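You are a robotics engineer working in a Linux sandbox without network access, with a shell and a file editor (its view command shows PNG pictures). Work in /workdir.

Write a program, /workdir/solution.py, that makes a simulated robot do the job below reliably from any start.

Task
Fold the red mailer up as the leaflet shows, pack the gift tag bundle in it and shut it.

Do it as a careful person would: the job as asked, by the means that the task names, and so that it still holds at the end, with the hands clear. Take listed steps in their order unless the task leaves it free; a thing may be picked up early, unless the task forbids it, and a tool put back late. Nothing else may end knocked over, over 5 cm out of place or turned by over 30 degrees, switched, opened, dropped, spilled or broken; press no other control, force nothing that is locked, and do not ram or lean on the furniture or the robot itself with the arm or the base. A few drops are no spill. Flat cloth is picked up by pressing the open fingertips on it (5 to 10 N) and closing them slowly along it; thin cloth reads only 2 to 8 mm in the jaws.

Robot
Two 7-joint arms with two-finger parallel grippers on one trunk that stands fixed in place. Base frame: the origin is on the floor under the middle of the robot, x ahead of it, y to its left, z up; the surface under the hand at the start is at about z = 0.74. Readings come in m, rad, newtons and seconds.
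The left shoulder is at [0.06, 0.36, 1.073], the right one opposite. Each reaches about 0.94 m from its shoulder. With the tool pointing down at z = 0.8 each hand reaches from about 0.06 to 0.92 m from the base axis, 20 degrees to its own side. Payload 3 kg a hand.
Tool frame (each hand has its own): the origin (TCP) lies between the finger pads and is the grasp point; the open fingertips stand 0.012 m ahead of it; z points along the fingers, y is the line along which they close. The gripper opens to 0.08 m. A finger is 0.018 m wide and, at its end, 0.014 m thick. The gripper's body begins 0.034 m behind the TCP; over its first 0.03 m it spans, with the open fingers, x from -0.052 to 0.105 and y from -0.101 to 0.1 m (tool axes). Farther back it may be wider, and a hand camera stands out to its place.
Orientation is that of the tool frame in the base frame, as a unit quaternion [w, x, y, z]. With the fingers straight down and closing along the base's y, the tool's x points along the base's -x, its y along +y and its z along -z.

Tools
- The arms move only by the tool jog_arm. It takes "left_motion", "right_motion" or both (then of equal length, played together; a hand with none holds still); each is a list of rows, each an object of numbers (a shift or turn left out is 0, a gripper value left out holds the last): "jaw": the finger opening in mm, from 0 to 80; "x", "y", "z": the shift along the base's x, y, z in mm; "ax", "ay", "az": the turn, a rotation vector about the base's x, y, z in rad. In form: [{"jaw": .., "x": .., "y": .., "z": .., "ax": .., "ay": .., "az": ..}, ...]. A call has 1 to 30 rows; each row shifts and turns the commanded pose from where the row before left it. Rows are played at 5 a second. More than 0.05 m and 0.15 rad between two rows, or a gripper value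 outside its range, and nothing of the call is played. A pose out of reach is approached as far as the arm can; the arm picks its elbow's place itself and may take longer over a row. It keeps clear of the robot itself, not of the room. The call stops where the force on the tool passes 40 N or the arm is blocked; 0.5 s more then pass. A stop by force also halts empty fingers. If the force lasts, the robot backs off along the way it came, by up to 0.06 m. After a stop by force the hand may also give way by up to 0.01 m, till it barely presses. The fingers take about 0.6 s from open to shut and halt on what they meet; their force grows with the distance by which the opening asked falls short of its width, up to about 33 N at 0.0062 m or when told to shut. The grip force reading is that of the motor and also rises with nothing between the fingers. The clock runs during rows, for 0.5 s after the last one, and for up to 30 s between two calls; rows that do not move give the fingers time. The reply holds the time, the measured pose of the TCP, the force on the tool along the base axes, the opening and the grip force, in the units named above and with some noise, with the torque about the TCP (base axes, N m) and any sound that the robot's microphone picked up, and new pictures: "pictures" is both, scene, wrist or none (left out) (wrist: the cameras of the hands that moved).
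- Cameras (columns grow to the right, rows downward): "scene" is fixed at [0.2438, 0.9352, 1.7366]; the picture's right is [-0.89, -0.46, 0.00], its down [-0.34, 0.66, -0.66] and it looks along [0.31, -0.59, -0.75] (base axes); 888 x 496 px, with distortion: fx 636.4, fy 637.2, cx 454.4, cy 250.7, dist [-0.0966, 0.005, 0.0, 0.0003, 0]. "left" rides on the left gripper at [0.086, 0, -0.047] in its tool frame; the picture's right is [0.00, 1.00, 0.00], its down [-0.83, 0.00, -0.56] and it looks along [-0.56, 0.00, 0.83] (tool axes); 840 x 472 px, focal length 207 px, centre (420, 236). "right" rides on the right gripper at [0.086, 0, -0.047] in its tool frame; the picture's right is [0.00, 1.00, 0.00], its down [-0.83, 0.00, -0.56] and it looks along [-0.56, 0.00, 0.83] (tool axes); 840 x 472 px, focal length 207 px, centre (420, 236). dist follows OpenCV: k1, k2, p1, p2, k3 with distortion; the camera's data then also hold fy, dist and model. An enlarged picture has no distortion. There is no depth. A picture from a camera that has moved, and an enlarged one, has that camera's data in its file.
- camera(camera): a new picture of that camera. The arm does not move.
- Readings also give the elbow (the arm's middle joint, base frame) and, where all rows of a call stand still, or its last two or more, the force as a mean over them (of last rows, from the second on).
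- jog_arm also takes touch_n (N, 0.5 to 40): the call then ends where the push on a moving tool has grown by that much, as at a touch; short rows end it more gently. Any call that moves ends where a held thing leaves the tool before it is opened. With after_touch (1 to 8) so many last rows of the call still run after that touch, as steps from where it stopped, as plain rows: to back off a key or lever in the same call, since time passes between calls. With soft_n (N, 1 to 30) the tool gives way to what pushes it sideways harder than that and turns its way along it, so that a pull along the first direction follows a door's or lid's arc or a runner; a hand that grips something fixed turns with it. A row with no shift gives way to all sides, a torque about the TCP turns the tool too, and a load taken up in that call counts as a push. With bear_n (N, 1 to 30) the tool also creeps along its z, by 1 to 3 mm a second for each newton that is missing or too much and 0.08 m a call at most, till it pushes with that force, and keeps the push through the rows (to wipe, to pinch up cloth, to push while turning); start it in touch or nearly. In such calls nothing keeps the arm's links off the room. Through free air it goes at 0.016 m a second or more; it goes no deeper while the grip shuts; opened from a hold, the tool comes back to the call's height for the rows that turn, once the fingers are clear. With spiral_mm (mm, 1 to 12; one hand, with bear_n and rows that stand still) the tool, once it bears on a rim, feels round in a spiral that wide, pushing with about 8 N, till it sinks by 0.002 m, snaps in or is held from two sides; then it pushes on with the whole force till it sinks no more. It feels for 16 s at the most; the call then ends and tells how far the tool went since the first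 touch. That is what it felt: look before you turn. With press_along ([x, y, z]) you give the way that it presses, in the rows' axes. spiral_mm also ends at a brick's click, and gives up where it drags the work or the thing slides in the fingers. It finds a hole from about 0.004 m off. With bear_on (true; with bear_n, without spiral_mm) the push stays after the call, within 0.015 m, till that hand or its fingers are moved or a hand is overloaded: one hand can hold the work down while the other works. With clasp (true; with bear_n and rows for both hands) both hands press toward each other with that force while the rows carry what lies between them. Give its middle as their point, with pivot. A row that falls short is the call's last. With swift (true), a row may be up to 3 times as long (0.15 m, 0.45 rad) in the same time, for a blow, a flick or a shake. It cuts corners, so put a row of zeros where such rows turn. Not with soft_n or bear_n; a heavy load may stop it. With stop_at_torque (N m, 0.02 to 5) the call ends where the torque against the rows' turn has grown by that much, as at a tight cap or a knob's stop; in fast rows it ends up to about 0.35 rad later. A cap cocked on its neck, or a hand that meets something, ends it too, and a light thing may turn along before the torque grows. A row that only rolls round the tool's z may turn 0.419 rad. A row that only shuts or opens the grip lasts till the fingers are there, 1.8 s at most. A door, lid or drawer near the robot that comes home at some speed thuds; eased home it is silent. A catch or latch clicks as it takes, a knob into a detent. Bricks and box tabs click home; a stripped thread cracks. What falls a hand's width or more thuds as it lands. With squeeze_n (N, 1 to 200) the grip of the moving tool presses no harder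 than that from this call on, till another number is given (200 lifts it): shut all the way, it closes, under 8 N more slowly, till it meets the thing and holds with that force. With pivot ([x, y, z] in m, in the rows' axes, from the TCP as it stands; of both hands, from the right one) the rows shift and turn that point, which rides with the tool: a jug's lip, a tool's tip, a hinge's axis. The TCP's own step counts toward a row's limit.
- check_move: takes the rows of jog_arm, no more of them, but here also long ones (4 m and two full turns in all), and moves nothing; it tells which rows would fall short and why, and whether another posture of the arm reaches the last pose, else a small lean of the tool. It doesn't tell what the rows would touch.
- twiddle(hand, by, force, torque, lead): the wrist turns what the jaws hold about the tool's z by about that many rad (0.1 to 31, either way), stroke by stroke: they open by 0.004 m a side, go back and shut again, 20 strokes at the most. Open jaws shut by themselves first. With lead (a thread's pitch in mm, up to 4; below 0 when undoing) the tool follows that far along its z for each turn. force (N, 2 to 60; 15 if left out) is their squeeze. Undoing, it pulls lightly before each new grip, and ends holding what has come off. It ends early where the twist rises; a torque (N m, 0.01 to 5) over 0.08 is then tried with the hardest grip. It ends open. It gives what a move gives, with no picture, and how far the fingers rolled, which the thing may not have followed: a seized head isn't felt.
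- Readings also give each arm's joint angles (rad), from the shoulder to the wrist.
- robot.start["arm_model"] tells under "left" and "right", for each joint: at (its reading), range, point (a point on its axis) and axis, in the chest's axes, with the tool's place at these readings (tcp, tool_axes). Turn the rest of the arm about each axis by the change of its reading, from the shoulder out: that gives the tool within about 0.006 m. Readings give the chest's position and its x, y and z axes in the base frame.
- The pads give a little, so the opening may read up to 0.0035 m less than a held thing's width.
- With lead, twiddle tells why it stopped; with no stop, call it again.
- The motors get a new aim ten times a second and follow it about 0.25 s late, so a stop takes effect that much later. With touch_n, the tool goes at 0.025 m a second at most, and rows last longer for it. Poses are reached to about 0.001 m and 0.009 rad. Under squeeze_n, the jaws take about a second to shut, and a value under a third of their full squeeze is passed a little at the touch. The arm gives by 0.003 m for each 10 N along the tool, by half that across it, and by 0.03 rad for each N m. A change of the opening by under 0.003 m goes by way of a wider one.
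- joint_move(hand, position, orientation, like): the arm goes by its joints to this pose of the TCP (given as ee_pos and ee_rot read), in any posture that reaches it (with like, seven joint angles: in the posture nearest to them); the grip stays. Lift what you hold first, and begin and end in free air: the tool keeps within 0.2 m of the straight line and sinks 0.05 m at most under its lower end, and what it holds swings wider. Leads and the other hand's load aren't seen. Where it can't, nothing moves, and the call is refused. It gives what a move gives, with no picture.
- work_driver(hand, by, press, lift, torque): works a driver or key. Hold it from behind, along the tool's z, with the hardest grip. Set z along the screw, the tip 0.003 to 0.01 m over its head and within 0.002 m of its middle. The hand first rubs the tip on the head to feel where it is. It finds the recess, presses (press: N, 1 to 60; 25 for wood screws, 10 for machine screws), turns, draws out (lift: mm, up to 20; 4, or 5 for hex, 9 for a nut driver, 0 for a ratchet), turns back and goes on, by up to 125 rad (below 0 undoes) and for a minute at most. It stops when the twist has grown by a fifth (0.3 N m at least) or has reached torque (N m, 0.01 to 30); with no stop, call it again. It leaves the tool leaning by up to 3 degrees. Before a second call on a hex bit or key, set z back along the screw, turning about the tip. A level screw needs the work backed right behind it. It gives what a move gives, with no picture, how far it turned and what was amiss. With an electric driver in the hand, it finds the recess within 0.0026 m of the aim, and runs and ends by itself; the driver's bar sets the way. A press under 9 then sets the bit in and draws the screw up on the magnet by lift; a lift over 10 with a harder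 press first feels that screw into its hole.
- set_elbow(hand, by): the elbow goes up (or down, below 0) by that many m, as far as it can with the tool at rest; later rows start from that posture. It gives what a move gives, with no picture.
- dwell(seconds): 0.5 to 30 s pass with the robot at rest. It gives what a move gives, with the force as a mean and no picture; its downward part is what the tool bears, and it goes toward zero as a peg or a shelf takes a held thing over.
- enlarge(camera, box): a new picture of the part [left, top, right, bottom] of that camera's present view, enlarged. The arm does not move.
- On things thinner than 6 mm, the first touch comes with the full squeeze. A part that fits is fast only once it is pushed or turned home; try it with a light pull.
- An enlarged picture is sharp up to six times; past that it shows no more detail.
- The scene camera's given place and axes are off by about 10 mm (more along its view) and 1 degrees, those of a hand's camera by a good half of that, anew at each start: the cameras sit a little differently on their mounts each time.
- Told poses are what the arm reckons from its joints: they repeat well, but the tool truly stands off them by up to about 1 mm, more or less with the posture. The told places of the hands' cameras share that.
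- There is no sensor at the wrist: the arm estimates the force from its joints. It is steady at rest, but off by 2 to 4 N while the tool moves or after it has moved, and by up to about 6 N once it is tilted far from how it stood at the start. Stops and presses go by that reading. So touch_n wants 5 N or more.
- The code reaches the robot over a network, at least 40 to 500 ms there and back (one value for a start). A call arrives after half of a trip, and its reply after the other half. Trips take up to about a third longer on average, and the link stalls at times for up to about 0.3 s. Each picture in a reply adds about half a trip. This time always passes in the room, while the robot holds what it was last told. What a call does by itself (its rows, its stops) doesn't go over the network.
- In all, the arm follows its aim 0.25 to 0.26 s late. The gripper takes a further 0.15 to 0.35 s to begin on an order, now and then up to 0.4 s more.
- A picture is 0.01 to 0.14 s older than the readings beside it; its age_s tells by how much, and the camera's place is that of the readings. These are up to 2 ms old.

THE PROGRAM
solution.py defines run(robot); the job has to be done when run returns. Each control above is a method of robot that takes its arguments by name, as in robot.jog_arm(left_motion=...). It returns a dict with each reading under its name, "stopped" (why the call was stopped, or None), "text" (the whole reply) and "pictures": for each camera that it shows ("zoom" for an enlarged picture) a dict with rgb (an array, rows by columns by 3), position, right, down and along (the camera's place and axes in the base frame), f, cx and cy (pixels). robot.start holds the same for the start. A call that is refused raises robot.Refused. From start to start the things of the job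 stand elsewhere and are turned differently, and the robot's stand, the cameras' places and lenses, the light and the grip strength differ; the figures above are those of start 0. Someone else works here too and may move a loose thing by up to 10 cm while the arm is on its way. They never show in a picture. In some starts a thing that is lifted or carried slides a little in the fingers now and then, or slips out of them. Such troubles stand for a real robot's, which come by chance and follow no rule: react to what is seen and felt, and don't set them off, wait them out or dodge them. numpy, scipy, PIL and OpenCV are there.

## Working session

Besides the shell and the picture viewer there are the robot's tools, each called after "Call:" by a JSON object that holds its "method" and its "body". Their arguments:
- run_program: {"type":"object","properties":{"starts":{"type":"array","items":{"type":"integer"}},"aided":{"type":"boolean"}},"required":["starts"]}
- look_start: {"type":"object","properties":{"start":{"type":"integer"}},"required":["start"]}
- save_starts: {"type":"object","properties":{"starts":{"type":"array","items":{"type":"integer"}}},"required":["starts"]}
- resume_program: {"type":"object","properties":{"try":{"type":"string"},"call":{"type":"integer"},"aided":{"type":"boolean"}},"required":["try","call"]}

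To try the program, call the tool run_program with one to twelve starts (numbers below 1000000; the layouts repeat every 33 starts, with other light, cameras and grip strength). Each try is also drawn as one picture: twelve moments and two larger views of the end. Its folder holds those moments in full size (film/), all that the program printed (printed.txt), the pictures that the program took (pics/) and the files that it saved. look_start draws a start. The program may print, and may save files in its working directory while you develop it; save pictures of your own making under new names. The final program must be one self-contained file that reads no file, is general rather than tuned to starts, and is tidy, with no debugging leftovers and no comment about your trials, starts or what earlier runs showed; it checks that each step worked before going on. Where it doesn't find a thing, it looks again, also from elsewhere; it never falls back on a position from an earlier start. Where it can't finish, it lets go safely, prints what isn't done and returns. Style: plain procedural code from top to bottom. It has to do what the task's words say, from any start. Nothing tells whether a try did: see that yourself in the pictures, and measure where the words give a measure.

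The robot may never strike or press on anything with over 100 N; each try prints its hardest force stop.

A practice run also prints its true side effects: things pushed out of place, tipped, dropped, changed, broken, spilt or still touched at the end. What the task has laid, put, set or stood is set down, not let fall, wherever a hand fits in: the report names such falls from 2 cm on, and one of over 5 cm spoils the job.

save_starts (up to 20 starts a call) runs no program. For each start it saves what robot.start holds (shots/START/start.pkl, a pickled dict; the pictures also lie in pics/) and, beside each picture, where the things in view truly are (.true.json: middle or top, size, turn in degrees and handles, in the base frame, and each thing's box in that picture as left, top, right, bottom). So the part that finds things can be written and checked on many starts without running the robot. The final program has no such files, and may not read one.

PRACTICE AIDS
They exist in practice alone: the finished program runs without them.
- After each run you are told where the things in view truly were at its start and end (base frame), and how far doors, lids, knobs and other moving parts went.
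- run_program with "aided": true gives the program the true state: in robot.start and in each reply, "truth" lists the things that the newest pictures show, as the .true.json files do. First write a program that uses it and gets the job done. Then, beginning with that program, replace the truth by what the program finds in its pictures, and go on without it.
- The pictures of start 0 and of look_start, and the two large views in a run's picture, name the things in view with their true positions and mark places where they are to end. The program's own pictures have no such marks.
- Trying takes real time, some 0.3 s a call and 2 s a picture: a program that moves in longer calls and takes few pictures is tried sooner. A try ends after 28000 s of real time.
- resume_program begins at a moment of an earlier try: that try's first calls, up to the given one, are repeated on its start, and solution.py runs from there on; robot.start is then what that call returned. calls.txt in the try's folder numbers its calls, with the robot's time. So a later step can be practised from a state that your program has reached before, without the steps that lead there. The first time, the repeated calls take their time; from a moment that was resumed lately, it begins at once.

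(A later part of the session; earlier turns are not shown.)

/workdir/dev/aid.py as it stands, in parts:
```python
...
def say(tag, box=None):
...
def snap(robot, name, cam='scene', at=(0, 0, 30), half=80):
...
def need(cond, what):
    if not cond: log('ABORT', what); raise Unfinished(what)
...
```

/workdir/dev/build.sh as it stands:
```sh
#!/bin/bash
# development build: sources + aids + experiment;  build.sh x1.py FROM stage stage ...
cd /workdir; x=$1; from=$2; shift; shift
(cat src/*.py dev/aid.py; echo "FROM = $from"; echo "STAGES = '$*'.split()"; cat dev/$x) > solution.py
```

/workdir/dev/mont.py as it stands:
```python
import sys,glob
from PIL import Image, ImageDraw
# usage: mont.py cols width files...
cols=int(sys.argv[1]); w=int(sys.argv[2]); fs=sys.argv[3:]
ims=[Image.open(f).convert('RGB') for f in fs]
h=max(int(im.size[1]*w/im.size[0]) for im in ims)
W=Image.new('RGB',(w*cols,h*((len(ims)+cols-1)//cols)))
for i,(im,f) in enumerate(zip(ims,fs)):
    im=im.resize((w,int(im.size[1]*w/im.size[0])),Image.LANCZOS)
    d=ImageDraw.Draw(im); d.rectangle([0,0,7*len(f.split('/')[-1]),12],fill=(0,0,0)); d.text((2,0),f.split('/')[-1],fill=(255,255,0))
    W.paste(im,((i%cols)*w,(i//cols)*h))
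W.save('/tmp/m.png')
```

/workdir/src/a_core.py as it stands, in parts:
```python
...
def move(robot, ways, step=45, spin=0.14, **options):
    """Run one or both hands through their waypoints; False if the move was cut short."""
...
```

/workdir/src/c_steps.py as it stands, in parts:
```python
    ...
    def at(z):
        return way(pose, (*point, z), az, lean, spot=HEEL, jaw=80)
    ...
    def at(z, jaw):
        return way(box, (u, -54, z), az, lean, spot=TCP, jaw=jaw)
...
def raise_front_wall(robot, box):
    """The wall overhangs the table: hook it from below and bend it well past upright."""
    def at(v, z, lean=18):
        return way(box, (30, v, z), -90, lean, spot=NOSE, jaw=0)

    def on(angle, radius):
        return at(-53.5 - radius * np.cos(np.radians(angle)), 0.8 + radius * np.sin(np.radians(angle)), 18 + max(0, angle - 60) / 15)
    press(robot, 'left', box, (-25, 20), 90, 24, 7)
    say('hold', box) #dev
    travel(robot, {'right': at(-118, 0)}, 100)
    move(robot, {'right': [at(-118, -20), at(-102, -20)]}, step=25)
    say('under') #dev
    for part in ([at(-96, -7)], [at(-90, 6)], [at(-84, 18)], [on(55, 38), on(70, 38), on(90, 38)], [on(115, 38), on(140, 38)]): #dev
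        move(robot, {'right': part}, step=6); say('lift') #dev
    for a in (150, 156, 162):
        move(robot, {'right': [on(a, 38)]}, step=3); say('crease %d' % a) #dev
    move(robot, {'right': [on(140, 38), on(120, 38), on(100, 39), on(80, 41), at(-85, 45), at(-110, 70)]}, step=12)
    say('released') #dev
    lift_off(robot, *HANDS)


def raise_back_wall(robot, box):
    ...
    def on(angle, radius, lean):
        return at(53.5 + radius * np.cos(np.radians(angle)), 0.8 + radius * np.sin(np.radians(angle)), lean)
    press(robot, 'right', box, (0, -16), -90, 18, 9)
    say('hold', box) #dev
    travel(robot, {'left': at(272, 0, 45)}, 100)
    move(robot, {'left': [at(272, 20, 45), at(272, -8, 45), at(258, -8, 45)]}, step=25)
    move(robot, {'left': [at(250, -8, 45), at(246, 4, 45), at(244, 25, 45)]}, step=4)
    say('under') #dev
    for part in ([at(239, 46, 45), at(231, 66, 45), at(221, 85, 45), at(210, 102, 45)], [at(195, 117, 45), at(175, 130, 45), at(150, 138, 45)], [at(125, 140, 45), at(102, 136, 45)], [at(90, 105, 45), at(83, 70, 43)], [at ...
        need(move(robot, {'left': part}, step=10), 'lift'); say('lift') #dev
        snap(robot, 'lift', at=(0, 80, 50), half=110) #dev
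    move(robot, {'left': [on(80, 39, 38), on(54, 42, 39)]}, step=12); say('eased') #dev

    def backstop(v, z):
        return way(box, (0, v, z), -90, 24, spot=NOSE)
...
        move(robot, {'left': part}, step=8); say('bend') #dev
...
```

Call:
{"method": "resume_program", "body": {"try": "022_start15", "call": 62, "aided": true}}

```text
start 15: the program ran to its end; ended at 162 s after 49 calls; force stops 1, the hardest at 40 N; side effects: tag mailer is still touched; tag mailer lid is still touched; picture: runs/025_start15/film.png
truly, at the start (base frame, m): red mailer middle [0.595, 0.052, 0.741], turned -17.0 degrees; gift tag bundle middle [0.664, -0.204, 0.751], turned 82.0 degrees; red mailer inside top [0.596, 0.056, 0.742], turned -17.0 degrees; red mailer lid middle [0.64, 0.201, 0.741], turned to -0.0 degrees (shut 90.0, open 0.0); red mailer back wall middle [0.618, 0.127, 0.741], turned to -0.0 degrees (shut 90.0, open 0.0); red mailer left lid wing middle [0.549, 0.231, 0.741], turned to 0.0 degrees (shut 90.0, open 0.0); red mailer left back ear middle [0.515, 0.156, 0.741], turned to 0.0 degrees (shut 90.0, open 0.0); red mailer tuck flap middle [0.662, 0.272, 0.741], turned to -0.0 degrees (shut 90.0, open 0.0); red mailer right lid wing middle [0.733, 0.175, 0.741], turned to 0.0 degrees (shut 90.0, open 0.0); red mailer right back ear middle [0.719, 0.094, 0.741], turned to 0.0 degrees (shut 90.0, open 0.0); red mailer left outer wall middle [0.489, 0.084, 0.741], turned to -0.0 degrees (shut 90.0, open 0.0); red mailer left wall top middle [0.463, 0.092, 0.741], turned to 0.0 degrees (shut 90.0, open 0.0); red mailer left inner wall middle [0.437, 0.1, 0.741], turned to 0.0 degrees (shut 90.0, open 0.0); red mailer right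 outer wall middle [0.701, 0.02, 0.741], turned to -0.0 degrees (shut 90.0, open 0.0); red mailer front wall middle [0.572, -0.023, 0.741], turned to 0.0 degrees (shut 90.0, open 0.0); red mailer right wall top middle [0.727, 0.012, 0.741], turned to 0.0 degrees (shut 90.0, open 0.0)
truly, at the end (base frame, m): red mailer middle [0.501, 0.162, 0.741], turned 27.0 degrees; gift tag bundle middle [0.664, -0.204, 0.751], turned 82.0 degrees; red mailer inside top [0.499, 0.166, 0.742], turned 27.0 degrees; red mailer lid middle [0.467, 0.228, 0.797], turned to 108.2 degrees (shut 90.0, open 0.0); red mailer front wall middle [0.527, 0.11, 0.765], turned to 78.5 degrees (shut 90.0, open 0.0); red mailer back wall middle [0.466, 0.232, 0.747], turned to 14.2 degrees (shut 90.0, open 0.0); red mailer left lid wing middle [0.382, 0.184, 0.799], turned to 0.3 degrees (shut 90.0, open 0.0); red mailer left back ear middle [0.371, 0.182, 0.747], turned to 0.8 degrees (shut 90.0, open 0.0); red mailer tuck flap middle [0.486, 0.193, 0.86], turned to -0.4 degrees (shut 90.0, open 0.0); red mailer left outer wall middle [0.402, 0.112, 0.741], turned to 0.0 degrees (shut 90.0, open 0.0); red mailer right outer wall middle [0.6, 0.212, 0.741], turned to 0.1 degrees (shut 90.0, open 0.0); red mailer left front ear middle [0.433, 0.06, 0.763], turned to -7.3 degrees (shut 90.0, open 0.0); red mailer right front ear middle [0.623, 0.156, 0.763], turned to -7.3 degrees (shut 90.0, open 0.0); red mailer right lid wing middle [0.554, 0.271, 0.799], turned to 0.1 degrees (shut 90.0, open 0.0); red mailer right back ear middle [0.562, 0.278, 0.747], turned to 0.2 degrees (shut 90.0, open 0.0); red mailer left wall top middle [0.377, 0.1, 0.741], turned to -0.1 degrees (shut 90.0, open 0.0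)
truly, parts that move: red mailer lid turns from 90 (shut) to 0 (open) degrees: -0 at the start, -0 to 116.9 on the way, 108.2 at the end; red mailer back wall turns from 90 (shut) to 0 (open) degrees: -0 at the start, -0 to 47.2 on the way, 14.2 at the end; red mailer left lid wing turns from 90 (shut) to 0 (open) degrees: 0 at the start, 0 to 0.4 on the way, 0.3 at the end; red mailer left back ear turns from 90 (shut) to 0 (open) degrees: 0 at the start, 0 to 0.9 on the way, 0.8 at the end; red mailer tuck flap turns from 90 (shut) to 0 (open) degrees: -0 at the start, -12.9 to 4.1 on the way, -0.4 at the end; red mailer right lid wing turns from 90 (shut) to 0 (open) degrees: 0 at the start, 0 to 0.1 on the way, 0.1 at the end; red mailer right back ear turns from 90 (shut) to 0 (open) degrees: 0 at the start, 0 to 0.2 on the way, 0.2 at the end; red mailer left outer wall turns from 90 (shut) to 0 (open) degrees: -0 at the start, -0 to 1.1 on the way, 0 at the end
lift
```

```bash
cd /workdir; d=$(ls -d runs/*|tail -1); cat $d/log.txt | cut -c1-200; rm /tmp/m.png; python dev/mont.py 3 480 $d/0*.png
```

```text
true box [496.6 171.2 24.9] 
touch #67 t=103 L[131.5 279.0 229.9] f[-0 0 0] R[0.2 -5.9 5.0] f[0 -1 1] | fwa=79 lfe=-7 rfe=-7 [0.3 -0.3 1.0] y0 t0
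ratio 0.00 #69 t=105 R[0.3 -5.8 4.6] f[-3 -2 15] | fwa=79 lfe=-7 rfe=-7 [0.3 -0.3 1.0] y0 t0
touch #74 t=112 L[131.5 279.0 229.9] f[-1 -1 1] R[0.5 -6.5 5.0] f[0 -1 2] | fwa=79 lfe=-7 rfe=-7 [0.3 -0.3 1.0] y0 t0
ratio 0.15 #76 t=114 R[0.1 -6.6 4.7] f[-4 -2 17] | fwa=79 lfe=-7 rfe=-7 [-0.6 0.1 1.0] y0 t0
touch #81 t=120 L[131.5 279.0 229.9] f[-0 1 -0] R[-0.5 -6.0 4.8] f[0 -1 0] | fwa=79 lfe=-7 rfe=-7 [-0.6 0.1 1.0] y0 t0
ratio 0.30 #83 t=123 R[-0.6 -6.0 4.5] f[-1 1 15] | fwa=79 lfe=-7 rfe=-7 [-0.6 0.1 1.0] y0 t0
touch #88 t=129 L[131.5 279.0 229.9] f[-1 1 -1] R[0.2 -6.3 4.9] f[0 -0 2] | fwa=79 lfe=-7 rfe=-7 [-0.6 0.1 1.0] y0 t0
ratio 0.45 #90 t=132 R[-0.6 -6.6 4.7] f[2 0 16] | fwa=79 lfe=-7 rfe=-7 [-0.6 0.1 1.0] y0 t0
true box [495.6 170.8 24.9] 
hold #96 t=139 R[-0.0 -6.6 4.6] f[1 0 17] | fwa=79 lfe=-7 rfe=-7 [0.4 0.0 1.0] y0 t0
under #99 t=147 L[-41.7 250.3 18.5] f[1 2 -2] w0.0 R[-0.1 -6.8 4.6] f[1 1 17] | bwa=6 fwa=79 l=5 lfe=-7 rfe=-7 [0.4 0.0 1.0] y0 t0
lift #100 t=150 L[-41.7 216.6 96.0] f[2 3 -2] w0.0 R[-0.1 -6.8 4.6] f[1 1 16] | bwa=23 fwa=79 l=14 lfe=-7 rfe=-7 tf=4 [0.4 0.0 1.0] y0 t0
lift #103 t=154 L[-42.5 157.1 131.7] f[-1 3 -1] w0.0 R[-0.1 -6.8 4.6] f[0 1 16] | bwa=47 fwa=79 l=11 lfe=-7 rfe=-7 tf=3 [0.4 0.0 1.0] y0 t0
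lift #105 t=156 L[-42.0 108.9 131.2] f[1 5 2] w0.0 R[-0.3 -6.8 4.6] f[1 1 16] | bwa=41 fwa=79 l=44 lfe=-7 rfe=-7 tf=1 [0.4 0.0 1.0] y0 t0
lift #107 t=158 L[-42.7 90.4 64.8] f[1 4 4] w0.0 R[-0.2 -6.8 4.6] f[0 1 16] | bwa=40 fwa=79 l=63 lfe=-7 rfe=-7 [0.4 0.0 1.0] y0 t0
lift #109 t=160 L[-42.7 83.9 34.2] f[-1 17 8] w0.0 R[-0.1 -8.1 4.7] f[1 -3 17] | bwa=18 fwa=79 l=117 lfe=-7 lowa=1 rfe=-7 tf=-13 [0.5 -2.2 1.0] y0 t0
STOPPED stopped in row 3 (right hand): the force on the tool passed 
ABORT lift
```

View /tmp/m.png

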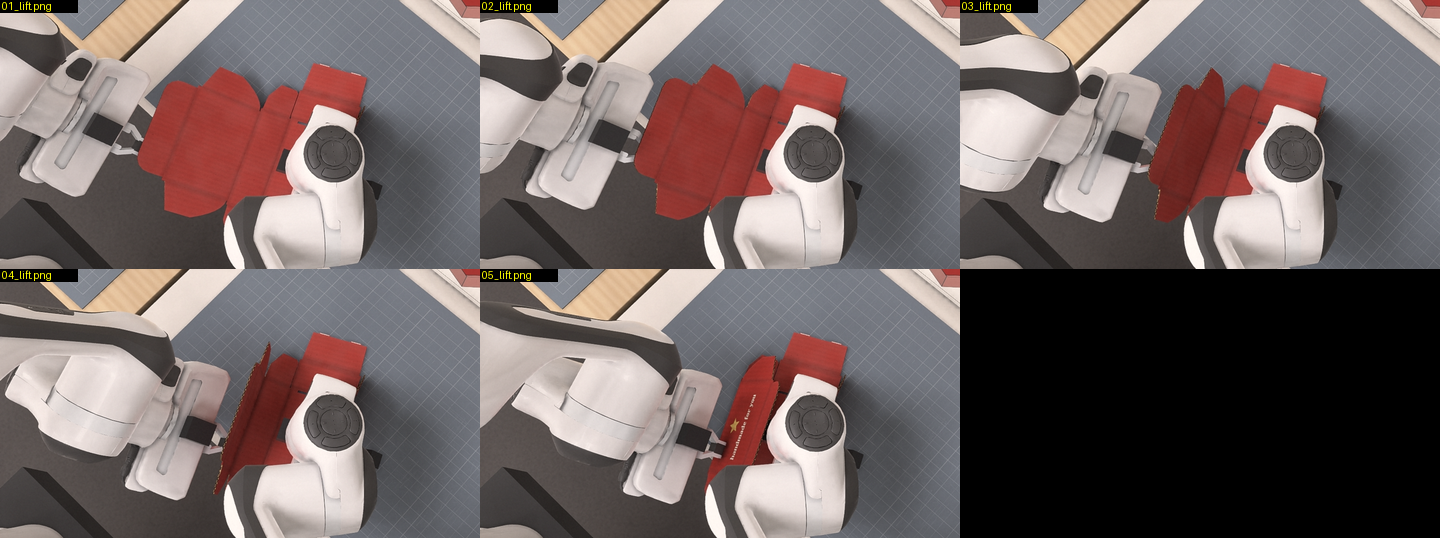

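```bash
cd /workdir; python - <<'E'
s=open('src/c_steps.py').read()
a=s.index("    for part in ([at(239, 46, 45)"); b=s.index("        need(move(robot, {'left': part}, step=10)")
s=s[:a]+'''    for part in ([on(a, 191 - a / 12, 45) for a in (15, 25, 35, 45)], [on(a, 191 - a / 12, 45) for a in (55, 65)], [on(a, 191 - a / 12, 45) for a in (75, 84)], [at(74, 115, 45)], [at(84, 100, 32), at(86, 40, 32)], [on(65, 39, 39)], [on(80, 39, 38), on(100, 38, 36)]): #dev
'''+s[b:]
s=s.replace("need(move(robot, {'left': part}, step=10), 'lift'); say('lift') #dev\n        snap(robot, 'lift', at=(0, 80, 50), half=110) #dev","need(move(robot, {'left': part}, step=12), 'lift'); say('lift') #dev")
s=s.replace("[at(-118, -20), at(-102, -20)]","[at(-118, -24), at(-106, -24)]").replace("([at(-96, -7)], [at(-90, 6)], [at(-84, 18)],","([at(-101, -24), at(-96, -8)], [at(-91, 8)], [at(-86, 19)],")
s=s.replace("    for a in (148, 154):\n        move(robot, {'left'","    for a in (150, 156, 162):\n        move(robot, {'left'")
open('src/c_steps.py','w').write(s)
E
grep -n "for a in (1" src/c_steps.py; dev/build.sh x1.py 62 back
```

```text
134:    for a in (150, 156, 162):
154:    for part in ([on(a, 191 - a / 12, 45) for a in (15, 25, 35, 45)], [on(a, 191 - a / 12, 45) for a in (55, 65)], [on(a, 191 - a / 12, 45) for a in (75, 84)], [at(74, 115, 45)], [at(84, 100, 32), at(86, 40, 32)], [on(65, 39, 39)], [on(80, 39, 38), on(100, 38, 36)]): #dev
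164:    for a in (150, 156, 162):
```

Call:
{"method": "resume_program", "body": {"try": "022_start15", "call": 62, "aided": true}}

```text
start 15: the program ran to its end; ended at 172 s after 45 calls; force stops 1, the hardest at 40 N; side effects: none; picture: runs/026_start15/film.png
truly, at the start (base frame, m): red mailer middle [0.595, 0.052, 0.741], turned -17.0 degrees; gift tag bundle middle [0.664, -0.204, 0.751], turned 82.0 degrees; red mailer inside top [0.596, 0.056, 0.742], turned -17.0 degrees; red mailer lid middle [0.64, 0.201, 0.741], turned to -0.0 degrees (shut 90.0, open 0.0); red mailer back wall middle [0.618, 0.127, 0.741], turned to -0.0 degrees (shut 90.0, open 0.0); red mailer left lid wing middle [0.549, 0.231, 0.741], turned to 0.0 degrees (shut 90.0, open 0.0); red mailer left back ear middle [0.515, 0.156, 0.741], turned to 0.0 degrees (shut 90.0, open 0.0); red mailer tuck flap middle [0.662, 0.272, 0.741], turned to -0.0 degrees (shut 90.0, open 0.0); red mailer right lid wing middle [0.733, 0.175, 0.741], turned to 0.0 degrees (shut 90.0, open 0.0); red mailer right back ear middle [0.719, 0.094, 0.741], turned to 0.0 degrees (shut 90.0, open 0.0); red mailer left outer wall middle [0.489, 0.084, 0.741], turned to -0.0 degrees (shut 90.0, open 0.0); red mailer left wall top middle [0.463, 0.092, 0.741], turned to 0.0 degrees (shut 90.0, open 0.0); red mailer left inner wall middle [0.437, 0.1, 0.741], turned to 0.0 degrees (shut 90.0, open 0.0); red mailer right outer wall middle [0.701, 0.02, 0.741], turned to -0.0 degrees (shut 90.0, open 0.0); red mailer front wall middle [0.572, -0.023, 0.741], turned to 0.0 degrees (shut 90.0, open 0.0); red mailer right wall top middle [0.727, 0.012, 0.741], turned to 0.0 degrees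 (shut 90.0, open 0.0)
truly, at the end (base frame, m): red mailer middle [0.548, 0.061, 0.741], turned -90.0 degrees; gift tag bundle middle [0.664, -0.204, 0.751], turned 82.0 degrees; red mailer inside top [0.552, 0.061, 0.742], turned -90.0 degrees; red mailer right inner wall middle [0.549, -0.104, 0.742], turned to 0.0 degrees (shut 90.0, open 0.0); red mailer right wall top middle [0.549, -0.077, 0.741], turned to 0.0 degrees (shut 90.0, open 0.0); lamp post middle [0.517, 0.755, 0.778], turned -90.0 degrees; red mailer right front ear middle [0.489, -0.046, 0.764], turned to -5.0 degrees (shut 90.0, open 0.0); brush tree middle [0.612, 0.735, 0.78], turned -90.0 degrees; red mailer left inner wall middle [0.548, 0.226, 0.741], turned to -0.0 degrees (shut 90.0, open 0.0); red mailer right outer wall middle [0.549, -0.05, 0.741], turned to 0.4 degrees (shut 90.0, open 0.0); reindeer hind leg middle [0.602, -0.59, 0.754], turned -90.0 degrees; red mailer right lid wing middle [0.667, -0.035, 0.821], turned to 0.1 degrees (shut 90.0, open 0.0); red mailer left wall top middle [0.548, 0.199, 0.741], turned to -0.0 degrees (shut 90.0, open 0.0); red mailer right back ear middle [0.62, -0.045, 0.756], turned to 0.2 degrees (shut 90.0, open 0.0); brush tree middle [0.697, 0.725, 0.78], turned -90.0 degrees; red mailer left front ear middle [0.488, 0.167, 0.764], turned to -5.0 degrees (shut 90.0, open 0.0)
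truly, parts that move: red mailer lid turns from 90 (shut) to 0 (open) degrees: -0 at the start, -0 to 43.2 on the way, 23.1 at the end; red mailer back wall turns from 90 (shut) to 0 (open) degrees: -0 at the start, -0 to 99.1 on the way, 38.9 at the end; red mailer left lid wing turns from 90 (shut) to 0 (open) degrees: 0 at the start, -0.8 to 0.4 on the way, -0.8 at the end; red mailer left back ear turns from 90 (shut) to 0 (open) degrees: 0 at the start, 0 to 0.9 on the way, 0.8 at the end; red mailer tuck flap turns from 90 (shut) to 0 (open) degrees: -0 at the start, -0 to 3.6 on the way, 0.1 at the end; red mailer right lid wing turns from 90 (shut) to 0 (open) degrees: 0 at the start, 0 to 0.1 on the way, 0.1 at the end; red mailer right back ear turns from 90 (shut) to 0 (open) degrees: 0 at the start, 0 to 0.2 on the way, 0.2 at the end; red mailer left outer wall turns from 90 (shut) to 0 (open) degrees: -0 at the start, -0 to 0.6 on the way, 0.1 at the end
```

```bash
cd /workdir; d=$(ls -d runs/*|tail -1); cat $d/log.txt | cut -c1-200; rm /tmp/m.png; python dev/mont.py 3 480 $d/0*.png
```

```text
true box [496.6 171.2 24.9] 
hold #67 t=104 R[-0.3 -5.9 4.6] f[-1 1 16] | fwa=79 lfe=-7 rfe=-7 [0.3 -0.3 1.0] y0 t0
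under #70 t=112 L[-41.3 251.2 19.4] f[1 1 -1] w0.0 R[-0.2 -6.0 4.6] f[-1 1 16] | bwa=6 fwa=79 l=5 lfe=-7 rfe=-7 [0.3 -0.3 1.0] y0 t0
lift #71 t=115 L[-41.8 192.9 126.7] f[0 1 -2] w0.0 R[-0.2 -6.1 4.6] f[0 1 16] | bwa=36 fwa=79 l=12 lfe=-7 rfe=-7 tf=4 [0.3 -0.3 1.0] y0 t0
lift #72 t=117 L[-42.8 138.6 163.3] f[-1 2 -0] w0.0 R[-0.2 -6.1 4.6] f[-3 1 18] | bwa=57 fwa=79 l=11 lfe=-7 rfe=-7 tf=3 [0.3 -0.3 1.0] y0 t0
lift #73 t=118 L[-42.9 79.9 177.8] f[-0 3 -1] w0.0 R[-0.2 -6.1 4.6] f[-1 1 16] | bwa=76 fwa=79 l=10 lfe=-7 rfe=-7 tf=3 [0.3 -0.3 1.0] y0 t0
lift #74 t=120 L[-42.4 81.6 108.6] f[1 3 1] w0.0 R[-0.2 -6.1 4.6] f[-1 1 17] | bwa=54 fwa=79 l=43 lfe=-7 rfe=-7 tf=1 [0.3 -0.3 1.0] y0 t0
lift #75 t=122 L[-42.3 94.4 35.1] f[-1 2 2] w0.0 R[-0.2 -6.1 4.6] f[-2 0 18] | bwa=53 fwa=79 l=40 lfe=-7 rfe=-7 [0.3 -0.3 1.0] y0 t0
lift #76 t=124 L[-42.1 77.6 30.0] f[1 4 -0] w0.0 R[-0.1 -6.1 4.6] f[-2 0 17] | bwa=65 fwa=79 l=28 lfe=-7 rfe=-7 [0.3 -0.3 1.0] y0 t0
lift #77 t=125 L[-42.2 55.6 33.4] f[3 7 2] w0.0 R[-0.2 -6.1 4.6] f[-2 1 17] | bwa=99 fwa=79 l=16 lfe=-7 rfe=-7 [0.3 -0.3 1.0] y0 t0
eased #78 t=126 L[-42.6 85.7 29.8] f[1 0 0] w0.0 R[-0.2 -6.1 4.6] f[-2 1 17] | bwa=61 fwa=79 l=26 lfe=-7 rfe=-7 [0.3 -0.3 1.0] y0 t0
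STOPPED stopped in row 11 (right hand): the force on the tool passed
backstop #80 t=132 L[-42.5 85.7 29.3] f[1 2 1] w0.0 R[-0.1 -65.3 5.7] f[-0 -1 0] | bwa=47 fwa=54 l=26 [-3.0 4.5 44.0] y7 t54
bend #81 t=134 L[-42.1 60.2 33.5] f[-1 2 2] w0.0 R[-0.4 -65.1 5.9] f[-1 -0 1] | bwa=47 fwa=54 l=26 [-3.9 4.9 44.0] y6 t54
bend #82 t=135 L[-41.8 41.7 29.7] f[0 5 3] w0.0 R[-0.3 -65.1 5.8] f[-0 -1 -0] | bwa=47 fwa=55 l=25 [-3.4 3.6 45.0] y7 t55
bend #83 t=136 L[-42.0 31.5 20.5] f[1 5 1] w0.0 R[-0.4 -65.1 6.0] f[-1 -1 1] | bwa=37 fwa=62 l=20 [-1.3 -6.2 48.0] y7 t63
crease 150 #84 t=137 L[-41.9 28.1 16.4] f[1 3 2] w0.0 R[-0.2 -65.2 6.1] f[-1 -0 0] | bwa=34 fwa=64 l=20 [-1.3 -8.4 49.0] y7 t64
crease 156 #85 t=138 L[-41.7 26.4 11.7] f[2 1 2] w0.0 R[-0.2 -65.2 6.1] f[-2 0 -0] | bwa=35 fwa=64 l=20 [-1.3 -8.4 49.0] y7 t64
crease 162 #86 t=140 L[-41.9 24.3 8.6] f[1 1 2] w0.0 R[-0.2 -65.1 6.2] f[-1 -1 -0] | bwa=35 fwa=64 l=20 [-1.3 -8.4 49.0] y7 t63
released #89 t=144 L[-41.8 136.9 54.3] f[0 -1 -1] w0.0 R[-0.2 -65.2 6.1] f[-1 -1 0] | bwa=41 fwa=60 l=21 [-1.3 -6.2 47.0] y7 t60
true box [492.0 167.2 40.8] off [-4.6 -4.0 15.9]
pinched #98 t=159 R[35.1 -53.7 24.5] f[0 -1 0] w1.8 | bwa=39 fwa=90 l=23 lfe=-5 rfe=-5 [-0.1 -0.2 1.0] y0 t0
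carried #99 t=164 R[35.1 -55.3 25.2] f[0 2 -0] w1.8 | bwa=39 fwa=90 l=23 lfe=-5 rfe=-5 [-1.0 -2.0 1.0] y0 t0
true box [548.0 60.9 -89.3] off [-2.0 0.9 0.7]
end #107 t=171 | lfe=-5 rfe=-5 [-0.1 -0.0 1.0] y-1 t0
```

View /tmp/m.png

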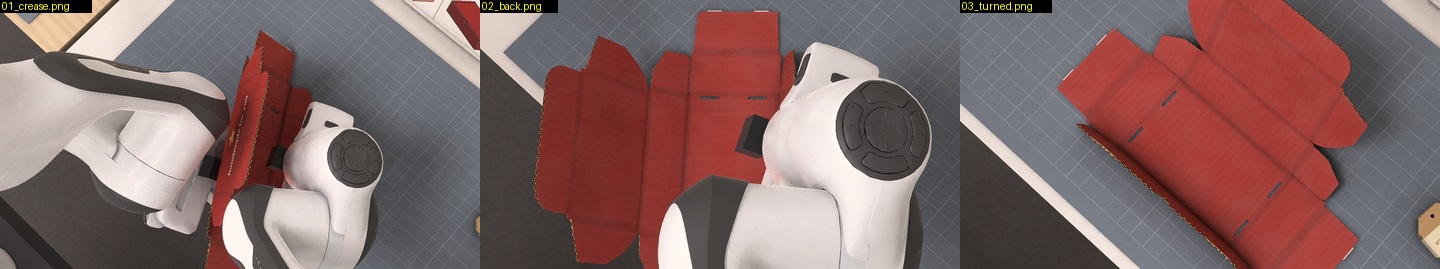

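```bash
cd /workdir; ls; ls src dev; cat src/a_core.py; cat src/c_steps.py
```

```text
dev
pics
runs
shots
solution.py
src
start0
dev:
aid.py
build.sh
dry.py
e1.py
e10.py
e11.py
e2.py
e3.py
e4.py
e5.py
e6.py
e7.py
e8.py
e9.py
geom_fit.py
kin.py
lib.py
mk.sh
mont.py
p1.py
poses.pkl
vis.py
x1.py
x2.py

src:
a_core.py
c_steps.py
"""Fold a roll-end mailer, pack the gift tag bundle in it and shut it.

Lengths are in mm and angles in degrees; heights count from the mat.  A pose on the mat is
(x, y, yaw).  Mailer axes: u runs along the front wall, v from the front wall to the lid.
"""
import cv2
import numpy as np
from scipy.optimize import least_squares
from scipy.spatial.transform import Rotation

MAT = 740.0                      # height of the mat in the base frame
HANDS = ('left', 'right')
SHOULDER = {'left': (60, 360), 'right': (60, -360)}
NOSE = (-9, 0, 12)               # fingertip edge away from the hand camera (tool frame)
HEEL = (9, 0, 12)                # fingertip edge on the camera's side
TIP = (0, 0, 12)
TCP = (0, 0, 0)

aim = {}                         # commanded (position, rotation) of each hand
now = {}                         # newest readings


class Unfinished(Exception):
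    """A step did not work out; the text says what is not done."""


# ---------------------------------------------------------------- moving

def turn(axis, degrees):
    return Rotation.from_euler(axis, degrees, degrees=True).as_matrix()


def wrap(degrees):
    return (degrees + 180) % 360 - 180


def place(pose, point):
    """A point given in the axes of a pose on the mat, in the base frame."""
    return np.array([pose[0], pose[1], MAT]) + turn('z', pose[2]) @ np.array(point, float)


def way(pose, point, az, lean=0, roll=0, spot=TIP, jaw=None):
    """Waypoint that puts a spot of the tool on a point.

    The fingers point down with the camera toward az; lean tips the wrist toward the
    camera, roll tips it toward the tool's y.
    """
    rot = turn('z', pose[2] + az) @ turn('y', lean) @ turn('x', roll) @ np.diag([1.0, -1, -1])
    return place(pose, point) - rot @ np.array(spot, float), rot, jaw


def measured(hand):
    w, x, y, z = now[hand + '_ee_rot']
    return np.array(now[hand + '_ee_pos']) * 1000, Rotation.from_quat([x, y, z, w]).as_matrix()


def rows_between(start, end, count):
    shift = (end[0] - start[0]) / count
    spin = Rotation.from_matrix(end[1] @ start[1].T).as_rotvec() / count
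    row = dict(zip(('x', 'y', 'z', 'ax', 'ay', 'az'), map(float, [*shift, *spin])))
    if end[2] is not None:
        row['jaw'] = float(end[2])
    return [row] * count


def move(robot, ways, step=45, spin=0.14, **options):
    """Run one or both hands through their waypoints; False if the move was cut short."""
    paths = {hand: [aim[hand], *points] for hand, points in ways.items()}
    rows = {hand: [] for hand in ways}
    for i in range(1, min(map(len, paths.values()))):
        size = max(max(np.linalg.norm(path[i][0] - path[i - 1][0]) / step,
                       Rotation.from_matrix(path[i][1] @ path[i - 1][1].T).magnitude() / spin)
                   for path in paths.values())
        for hand, path in paths.items():
            rows[hand] += rows_between(path[i - 1], path[i], max(1, int(np.ceil(size - 1e-6))))
    for first in range(0, min(map(len, rows.values())), 30):
        now.update(robot.jog_arm(**{hand + '_motion': rows[hand][first:first + 30] for hand in ways}, **options))
        check_reply(ways) #dev
        if now['stopped']:
            aim.update({hand: measured(hand) for hand in HANDS})
            return False
    for hand, path in paths.items():
        aim[hand] = path[-1][:2]
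        if np.linalg.norm(measured(hand)[0] - aim[hand][0]) > 15:
            log('SHORT', hand, measured(hand)[0] - aim[hand][0]) #dev
            aim[hand] = measured(hand)
            return False
    return True


def shifted(hand, shift, jaw=None):
    return aim[hand][0] + shift, aim[hand][1], jaw


def raised(hand, height, jaw=None):
    """The hand's present pose, lifted until the TCP is at least that high."""
    return shifted(hand, [0, 0, max(0.0, MAT + height - aim[hand][0][2])], jaw)


def swing(hand, goal):
    """Waypoints to a goal that turn the hand through the side its last joint can reach."""
    middle = 100 if hand == 'left' else -100
    start = aim[hand]
    headings = [middle + wrap(np.degrees(np.arctan2(-rot[0, 1], rot[1, 1])) + 180 - middle) for rot in (start[1], goal[1])]
    tilts = [Rotation.from_matrix(turn('z', -az) @ rot) for az, rot in zip(headings, (start[1], goal[1]))]
    bend = (tilts[1] * tilts[0].inv()).as_rotvec()
    return [(start[0] + t * (goal[0] - start[0]),
             turn('z', headings[0] + t * (headings[1] - headings[0])) @ (Rotation.from_rotvec(t * bend) * tilts[0]).as_matrix(),
             goal[2]) for t in (1 / 3, 2 / 3, 1)]



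# ---------------------------------------------------------------- shifting the mailer

def travel(robot, goals, height=150):
    """Up, across and turned, to above a waypoint for each hand."""
    if any(aim[hand][0][2] < MAT + height - 1 for hand in goals):
        move(robot, {hand: [raised(hand, height)] for hand in goals})
    return move(robot, {hand: swing(hand, (np.array([*goal[0][:2], max(goal[0][2], MAT + height)]), goal[1], goal[2]))
                        for hand, goal in goals.items()})


def park(robot, table, *hands):
    travel(robot, {hand: way((table['edge'] + 110, 80 + (400 if hand == 'left' else -400), 0), (0, 0, 230), 180, jaw=80)
                   for hand in hands}, 230)


def bear_down(hand, depth, ratio=0.3):
    """Waypoint that pushes down by depth, about 2 N for each mm, without skidding outward."""
    inward = np.array(SHOULDER[hand]) - aim[hand][0][:2]
    return shifted(hand, depth * np.array([*(ratio * inward / np.linalg.norm(inward)), -1]))


def press(robot, hand, pose, point, az, lean, depth):
    """Set the open fingertips on the card and push on."""
    def at(z):
        return way(pose, (*point, z), az, lean, spot=HEEL, jaw=80)
    travel(robot, {hand: at(0)})
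    move(robot, {hand: [at(40), at(10)]})
    move(robot, {hand: [at(4), at(1)]}, step=4)
    return move(robot, {hand: [bear_down(hand, depth)]}, step=3)


def lift_off(robot, *hands, height=150):
    move(robot, {hand: [shifted(hand, [0, 0, 4]), shifted(hand, [0, 0, 12]), raised(hand, height)] for hand in hands})


def slide_blank(robot, box, goal, table):
    """One stroke toward a goal pose, with the flat blank caged between two fingertips.

    The tips sit just over the mat in opposite corners between an ear and a side wall.
    """
    need = wrap(goal[2] - box[2])
    strokes = []
    for su, sv in ((1, 1), (1, -1), (-1, 1), (-1, -1)):
        bearing = wrap(box[2] + np.degrees(np.arctan2(sv * 66, su * 146)) - 90)
        if abs(bearing) <= 72:
            twist = np.clip(need, -70 - bearing, 70 - bearing)
            strokes.append((round(abs(need - twist)), abs(bearing), twist, su, sv))
    short, _, twist, su, sv = min(strokes)
    level = dict.fromkeys(HANDS, 0.0)

    def tips(pose, gap, z=0):
        cos, sin = abs(np.cos(np.radians(pose[2]))), abs(np.sin(np.radians(pose[2])))
        u, v = 133.5 + gap + 9 * cos + 13.5 * sin, 51.5 + gap + 9 * sin + 13.5 * cos
        return {hand: way(pose, (side * su * u, side * sv * v, level[hand] + z), 180 - pose[2], jaw=0)
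                for hand, side in zip(HANDS, (1, -1))}

    def run_through(stations, **options):
        return move(robot, {hand: [station[hand] for station in stations] for hand in HANDS}, **options)

    def heights():
        return np.array([measured(hand)[0][2] - 12 - MAT for hand in HANDS])

    def hover(pose, gap):
        if not run_through([tips(pose, gap, 0)], step=6):
            return False
        for hand, height in zip(HANDS, heights() - floor):
            level[hand] += 0.7 - height + 0.3 * (height < 0.15)
        log('  hover', heights() - floor, f1(level.values())) #dev
        return True
    travel(robot, tips(box, 12))
    run_through([tips(box, 12, 30), tips(box, 12, 8)])
    run_through([tips(box, 12, 2), tips(box, 12, -1.5)], step=3)
    say('touch', box) #dev
    floor = heights()
    level.update(zip(HANDS, floor + 1.5))
    middle = np.array([table['edge'] + 160, goal[1], box[2] + twist / 2])
    end = np.array([*(middle if short else goal)[:2], box[2] + twist])
    course = [np.array(box), middle, np.array([*middle[:2], end[2]]), end] if abs(twist) > 10 else [np.array(box), end]
    stations = [(box, gap) for gap in (12, 9, 5, 1.5)]
    for start, stop in zip(course, course[1:]):
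        count = int((np.linalg.norm((stop - start)[:2]) + 2.8 * abs(stop[2] - start[2])) // 30) + 1
        stations += [(pose, 1.5) for pose in np.linspace(start, stop, count + 1)[1:]]
    for pose, gap in stations:
        if max(floor) > 1.5 or not hover(pose, gap):
            break
        box = tuple(pose)
    say('slid', box) #dev
    run_through([tips(box, 3, 3), tips(box, 8, 10)])
    lift_off(robot, *HANDS)
    return box


def pinch_front_wall(robot, hand, box, u, az, lean=0):
    def at(z, jaw):
        return way(box, (u, -54, z), az, lean, spot=TCP, jaw=jaw)
    travel(robot, {hand: at(0, 50)})
    move(robot, {hand: [at(75, 50), at(36, 50)]}, step=25)
    move(robot, {hand: [at(36, 25), at(36, 12), at(36, 0)]})
    say('pinched', box) #dev
    return now[hand + '_grip_force'] > 10 and now[hand + '_width'] < 0.004


def carry(robot, box, stations):
    """Slide the mailer through poses by its front wall."""
    pinch_front_wall(robot, 'right', box, 35, 0)
    poses = [np.array(box, float)]
    for station in stations:
        twist = wrap(station[2] - poses[-1][2])
        poses += list(np.linspace(poses[-1], (*station[:2], poses[-1][2] + twist), int(abs(twist) // 20) + 2)[1:])
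    move(robot, {'right': [way(pose, (35, -54, 37), 0, spot=TCP) for pose in poses]}, step=20)
    say('carried', stations[-1]) #dev
    move(robot, {'right': [shifted('right', [0, 0, -1], 20), shifted('right', [0, 0, -1], 30), shifted('right', [0, 0, -1], 30)]})
    lift_off(robot, 'right')


# ---------------------------------------------------------------- folding

def raise_front_wall(robot, box):
    """The wall overhangs the table: hook it from below and bend it well past upright."""
    def at(v, z, lean=18):
        return way(box, (30, v, z), -90, lean, spot=NOSE, jaw=0)

    def on(angle, radius):
        return at(-53.5 - radius * np.cos(np.radians(angle)), 0.8 + radius * np.sin(np.radians(angle)), 18 + max(0, angle - 60) / 15)
    press(robot, 'left', box, (-25, 20), 90, 24, 7)
    say('hold', box) #dev
    travel(robot, {'right': at(-118, 0)}, 100)
    move(robot, {'right': [at(-118, -24), at(-106, -24)]}, step=25)
    say('under') #dev
    for part in ([at(-101, -24), at(-96, -8)], [at(-91, 8)], [at(-86, 19)], [on(55, 38), on(70, 38), on(90, 38)], [on(115, 38), on(140, 38)]): #dev
        move(robot, {'right': part}, step=6); say('lift') #dev
    for a in (150, 156, 162):
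        move(robot, {'right': [on(a, 38)]}, step=3); say('crease %d' % a) #dev
    move(robot, {'right': [on(140, 38), on(120, 38), on(100, 39), on(80, 41), at(-85, 45), at(-110, 70)]}, step=12)
    say('released') #dev
    lift_off(robot, *HANDS)


def raise_back_wall(robot, box):
    """The lid overhangs the table: plough under it, then bend the wall against a backstop."""
    def at(v, z, lean):
        return way(box, (-42, v, z), 90 - 10 * np.clip((v - 100) / 130, 0, 1), lean, spot=NOSE, jaw=0)

    def on(angle, radius, lean):
        return at(53.5 + radius * np.cos(np.radians(angle)), 0.8 + radius * np.sin(np.radians(angle)), lean)
    press(robot, 'right', box, (0, -16), -90, 18, 9)
    say('hold', box) #dev
    travel(robot, {'left': at(272, 0, 45)}, 100)
    move(robot, {'left': [at(272, 20, 45), at(272, -8, 45), at(258, -8, 45)]}, step=25)
    move(robot, {'left': [at(250, -8, 45), at(246, 4, 45), at(244, 25, 45)]}, step=4)
    say('under') #dev
    for part in ([on(a, 191 - a / 12, 45) for a in (15, 25, 35, 45)], [on(a, 191 - a / 12, 45) for a in (55, 65)], [on(a, 191 - a / 12, 45) for a in (75, 84)], [at(74, 115, 45)], [at(84, 100, 32), at(86, 40, 32)], [on(65, 39, 39)], [on(80, 39, 38), on(100, 38, 36)]): #dev
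        need(move(robot, {'left': part}, step=12), 'lift'); say('lift') #dev
    move(robot, {'left': [on(80, 39, 38), on(54, 42, 39)]}, step=12); say('eased') #dev

    def backstop(v, z):
        return way(box, (0, v, z), -90, 24, spot=NOSE)
    move(robot, {'right': [shifted('right', [0, 0, 4]), shifted('right', [0, 0, 12]), backstop(0, 75), backstop(-72, 75), backstop(-72, 14)]}, step=30)
    move(robot, {'right': [backstop(-66, 9.5), backstop(-57, 9.5)]}, step=5); say('backstop') #dev
    for part in ([on(70, 40, 40), on(90, 38, 38)], [on(105, 38, 36), on(120, 38, 33)], [on(140, 38, 31)]): #dev
        move(robot, {'left': part}, step=8); say('bend') #dev
    for a in (150, 156, 162):
        move(robot, {'left': [on(a, 38, 29)]}, step=3); say('crease %d' % a) #dev
    snap(robot, 'crease', at=(0, 0, 50), half=110) #dev
    move(robot, {'left': [on(140, 38, 31), on(120, 38, 33), on(100, 39, 36), on(80, 41, 38), at(95, 42, 38), at(130, 60, 38)]}, step=12)
    say('released') #dev
    move(robot, {'right': [backstop(-72, 14)]})
    lift_off(robot, *HANDS)
```

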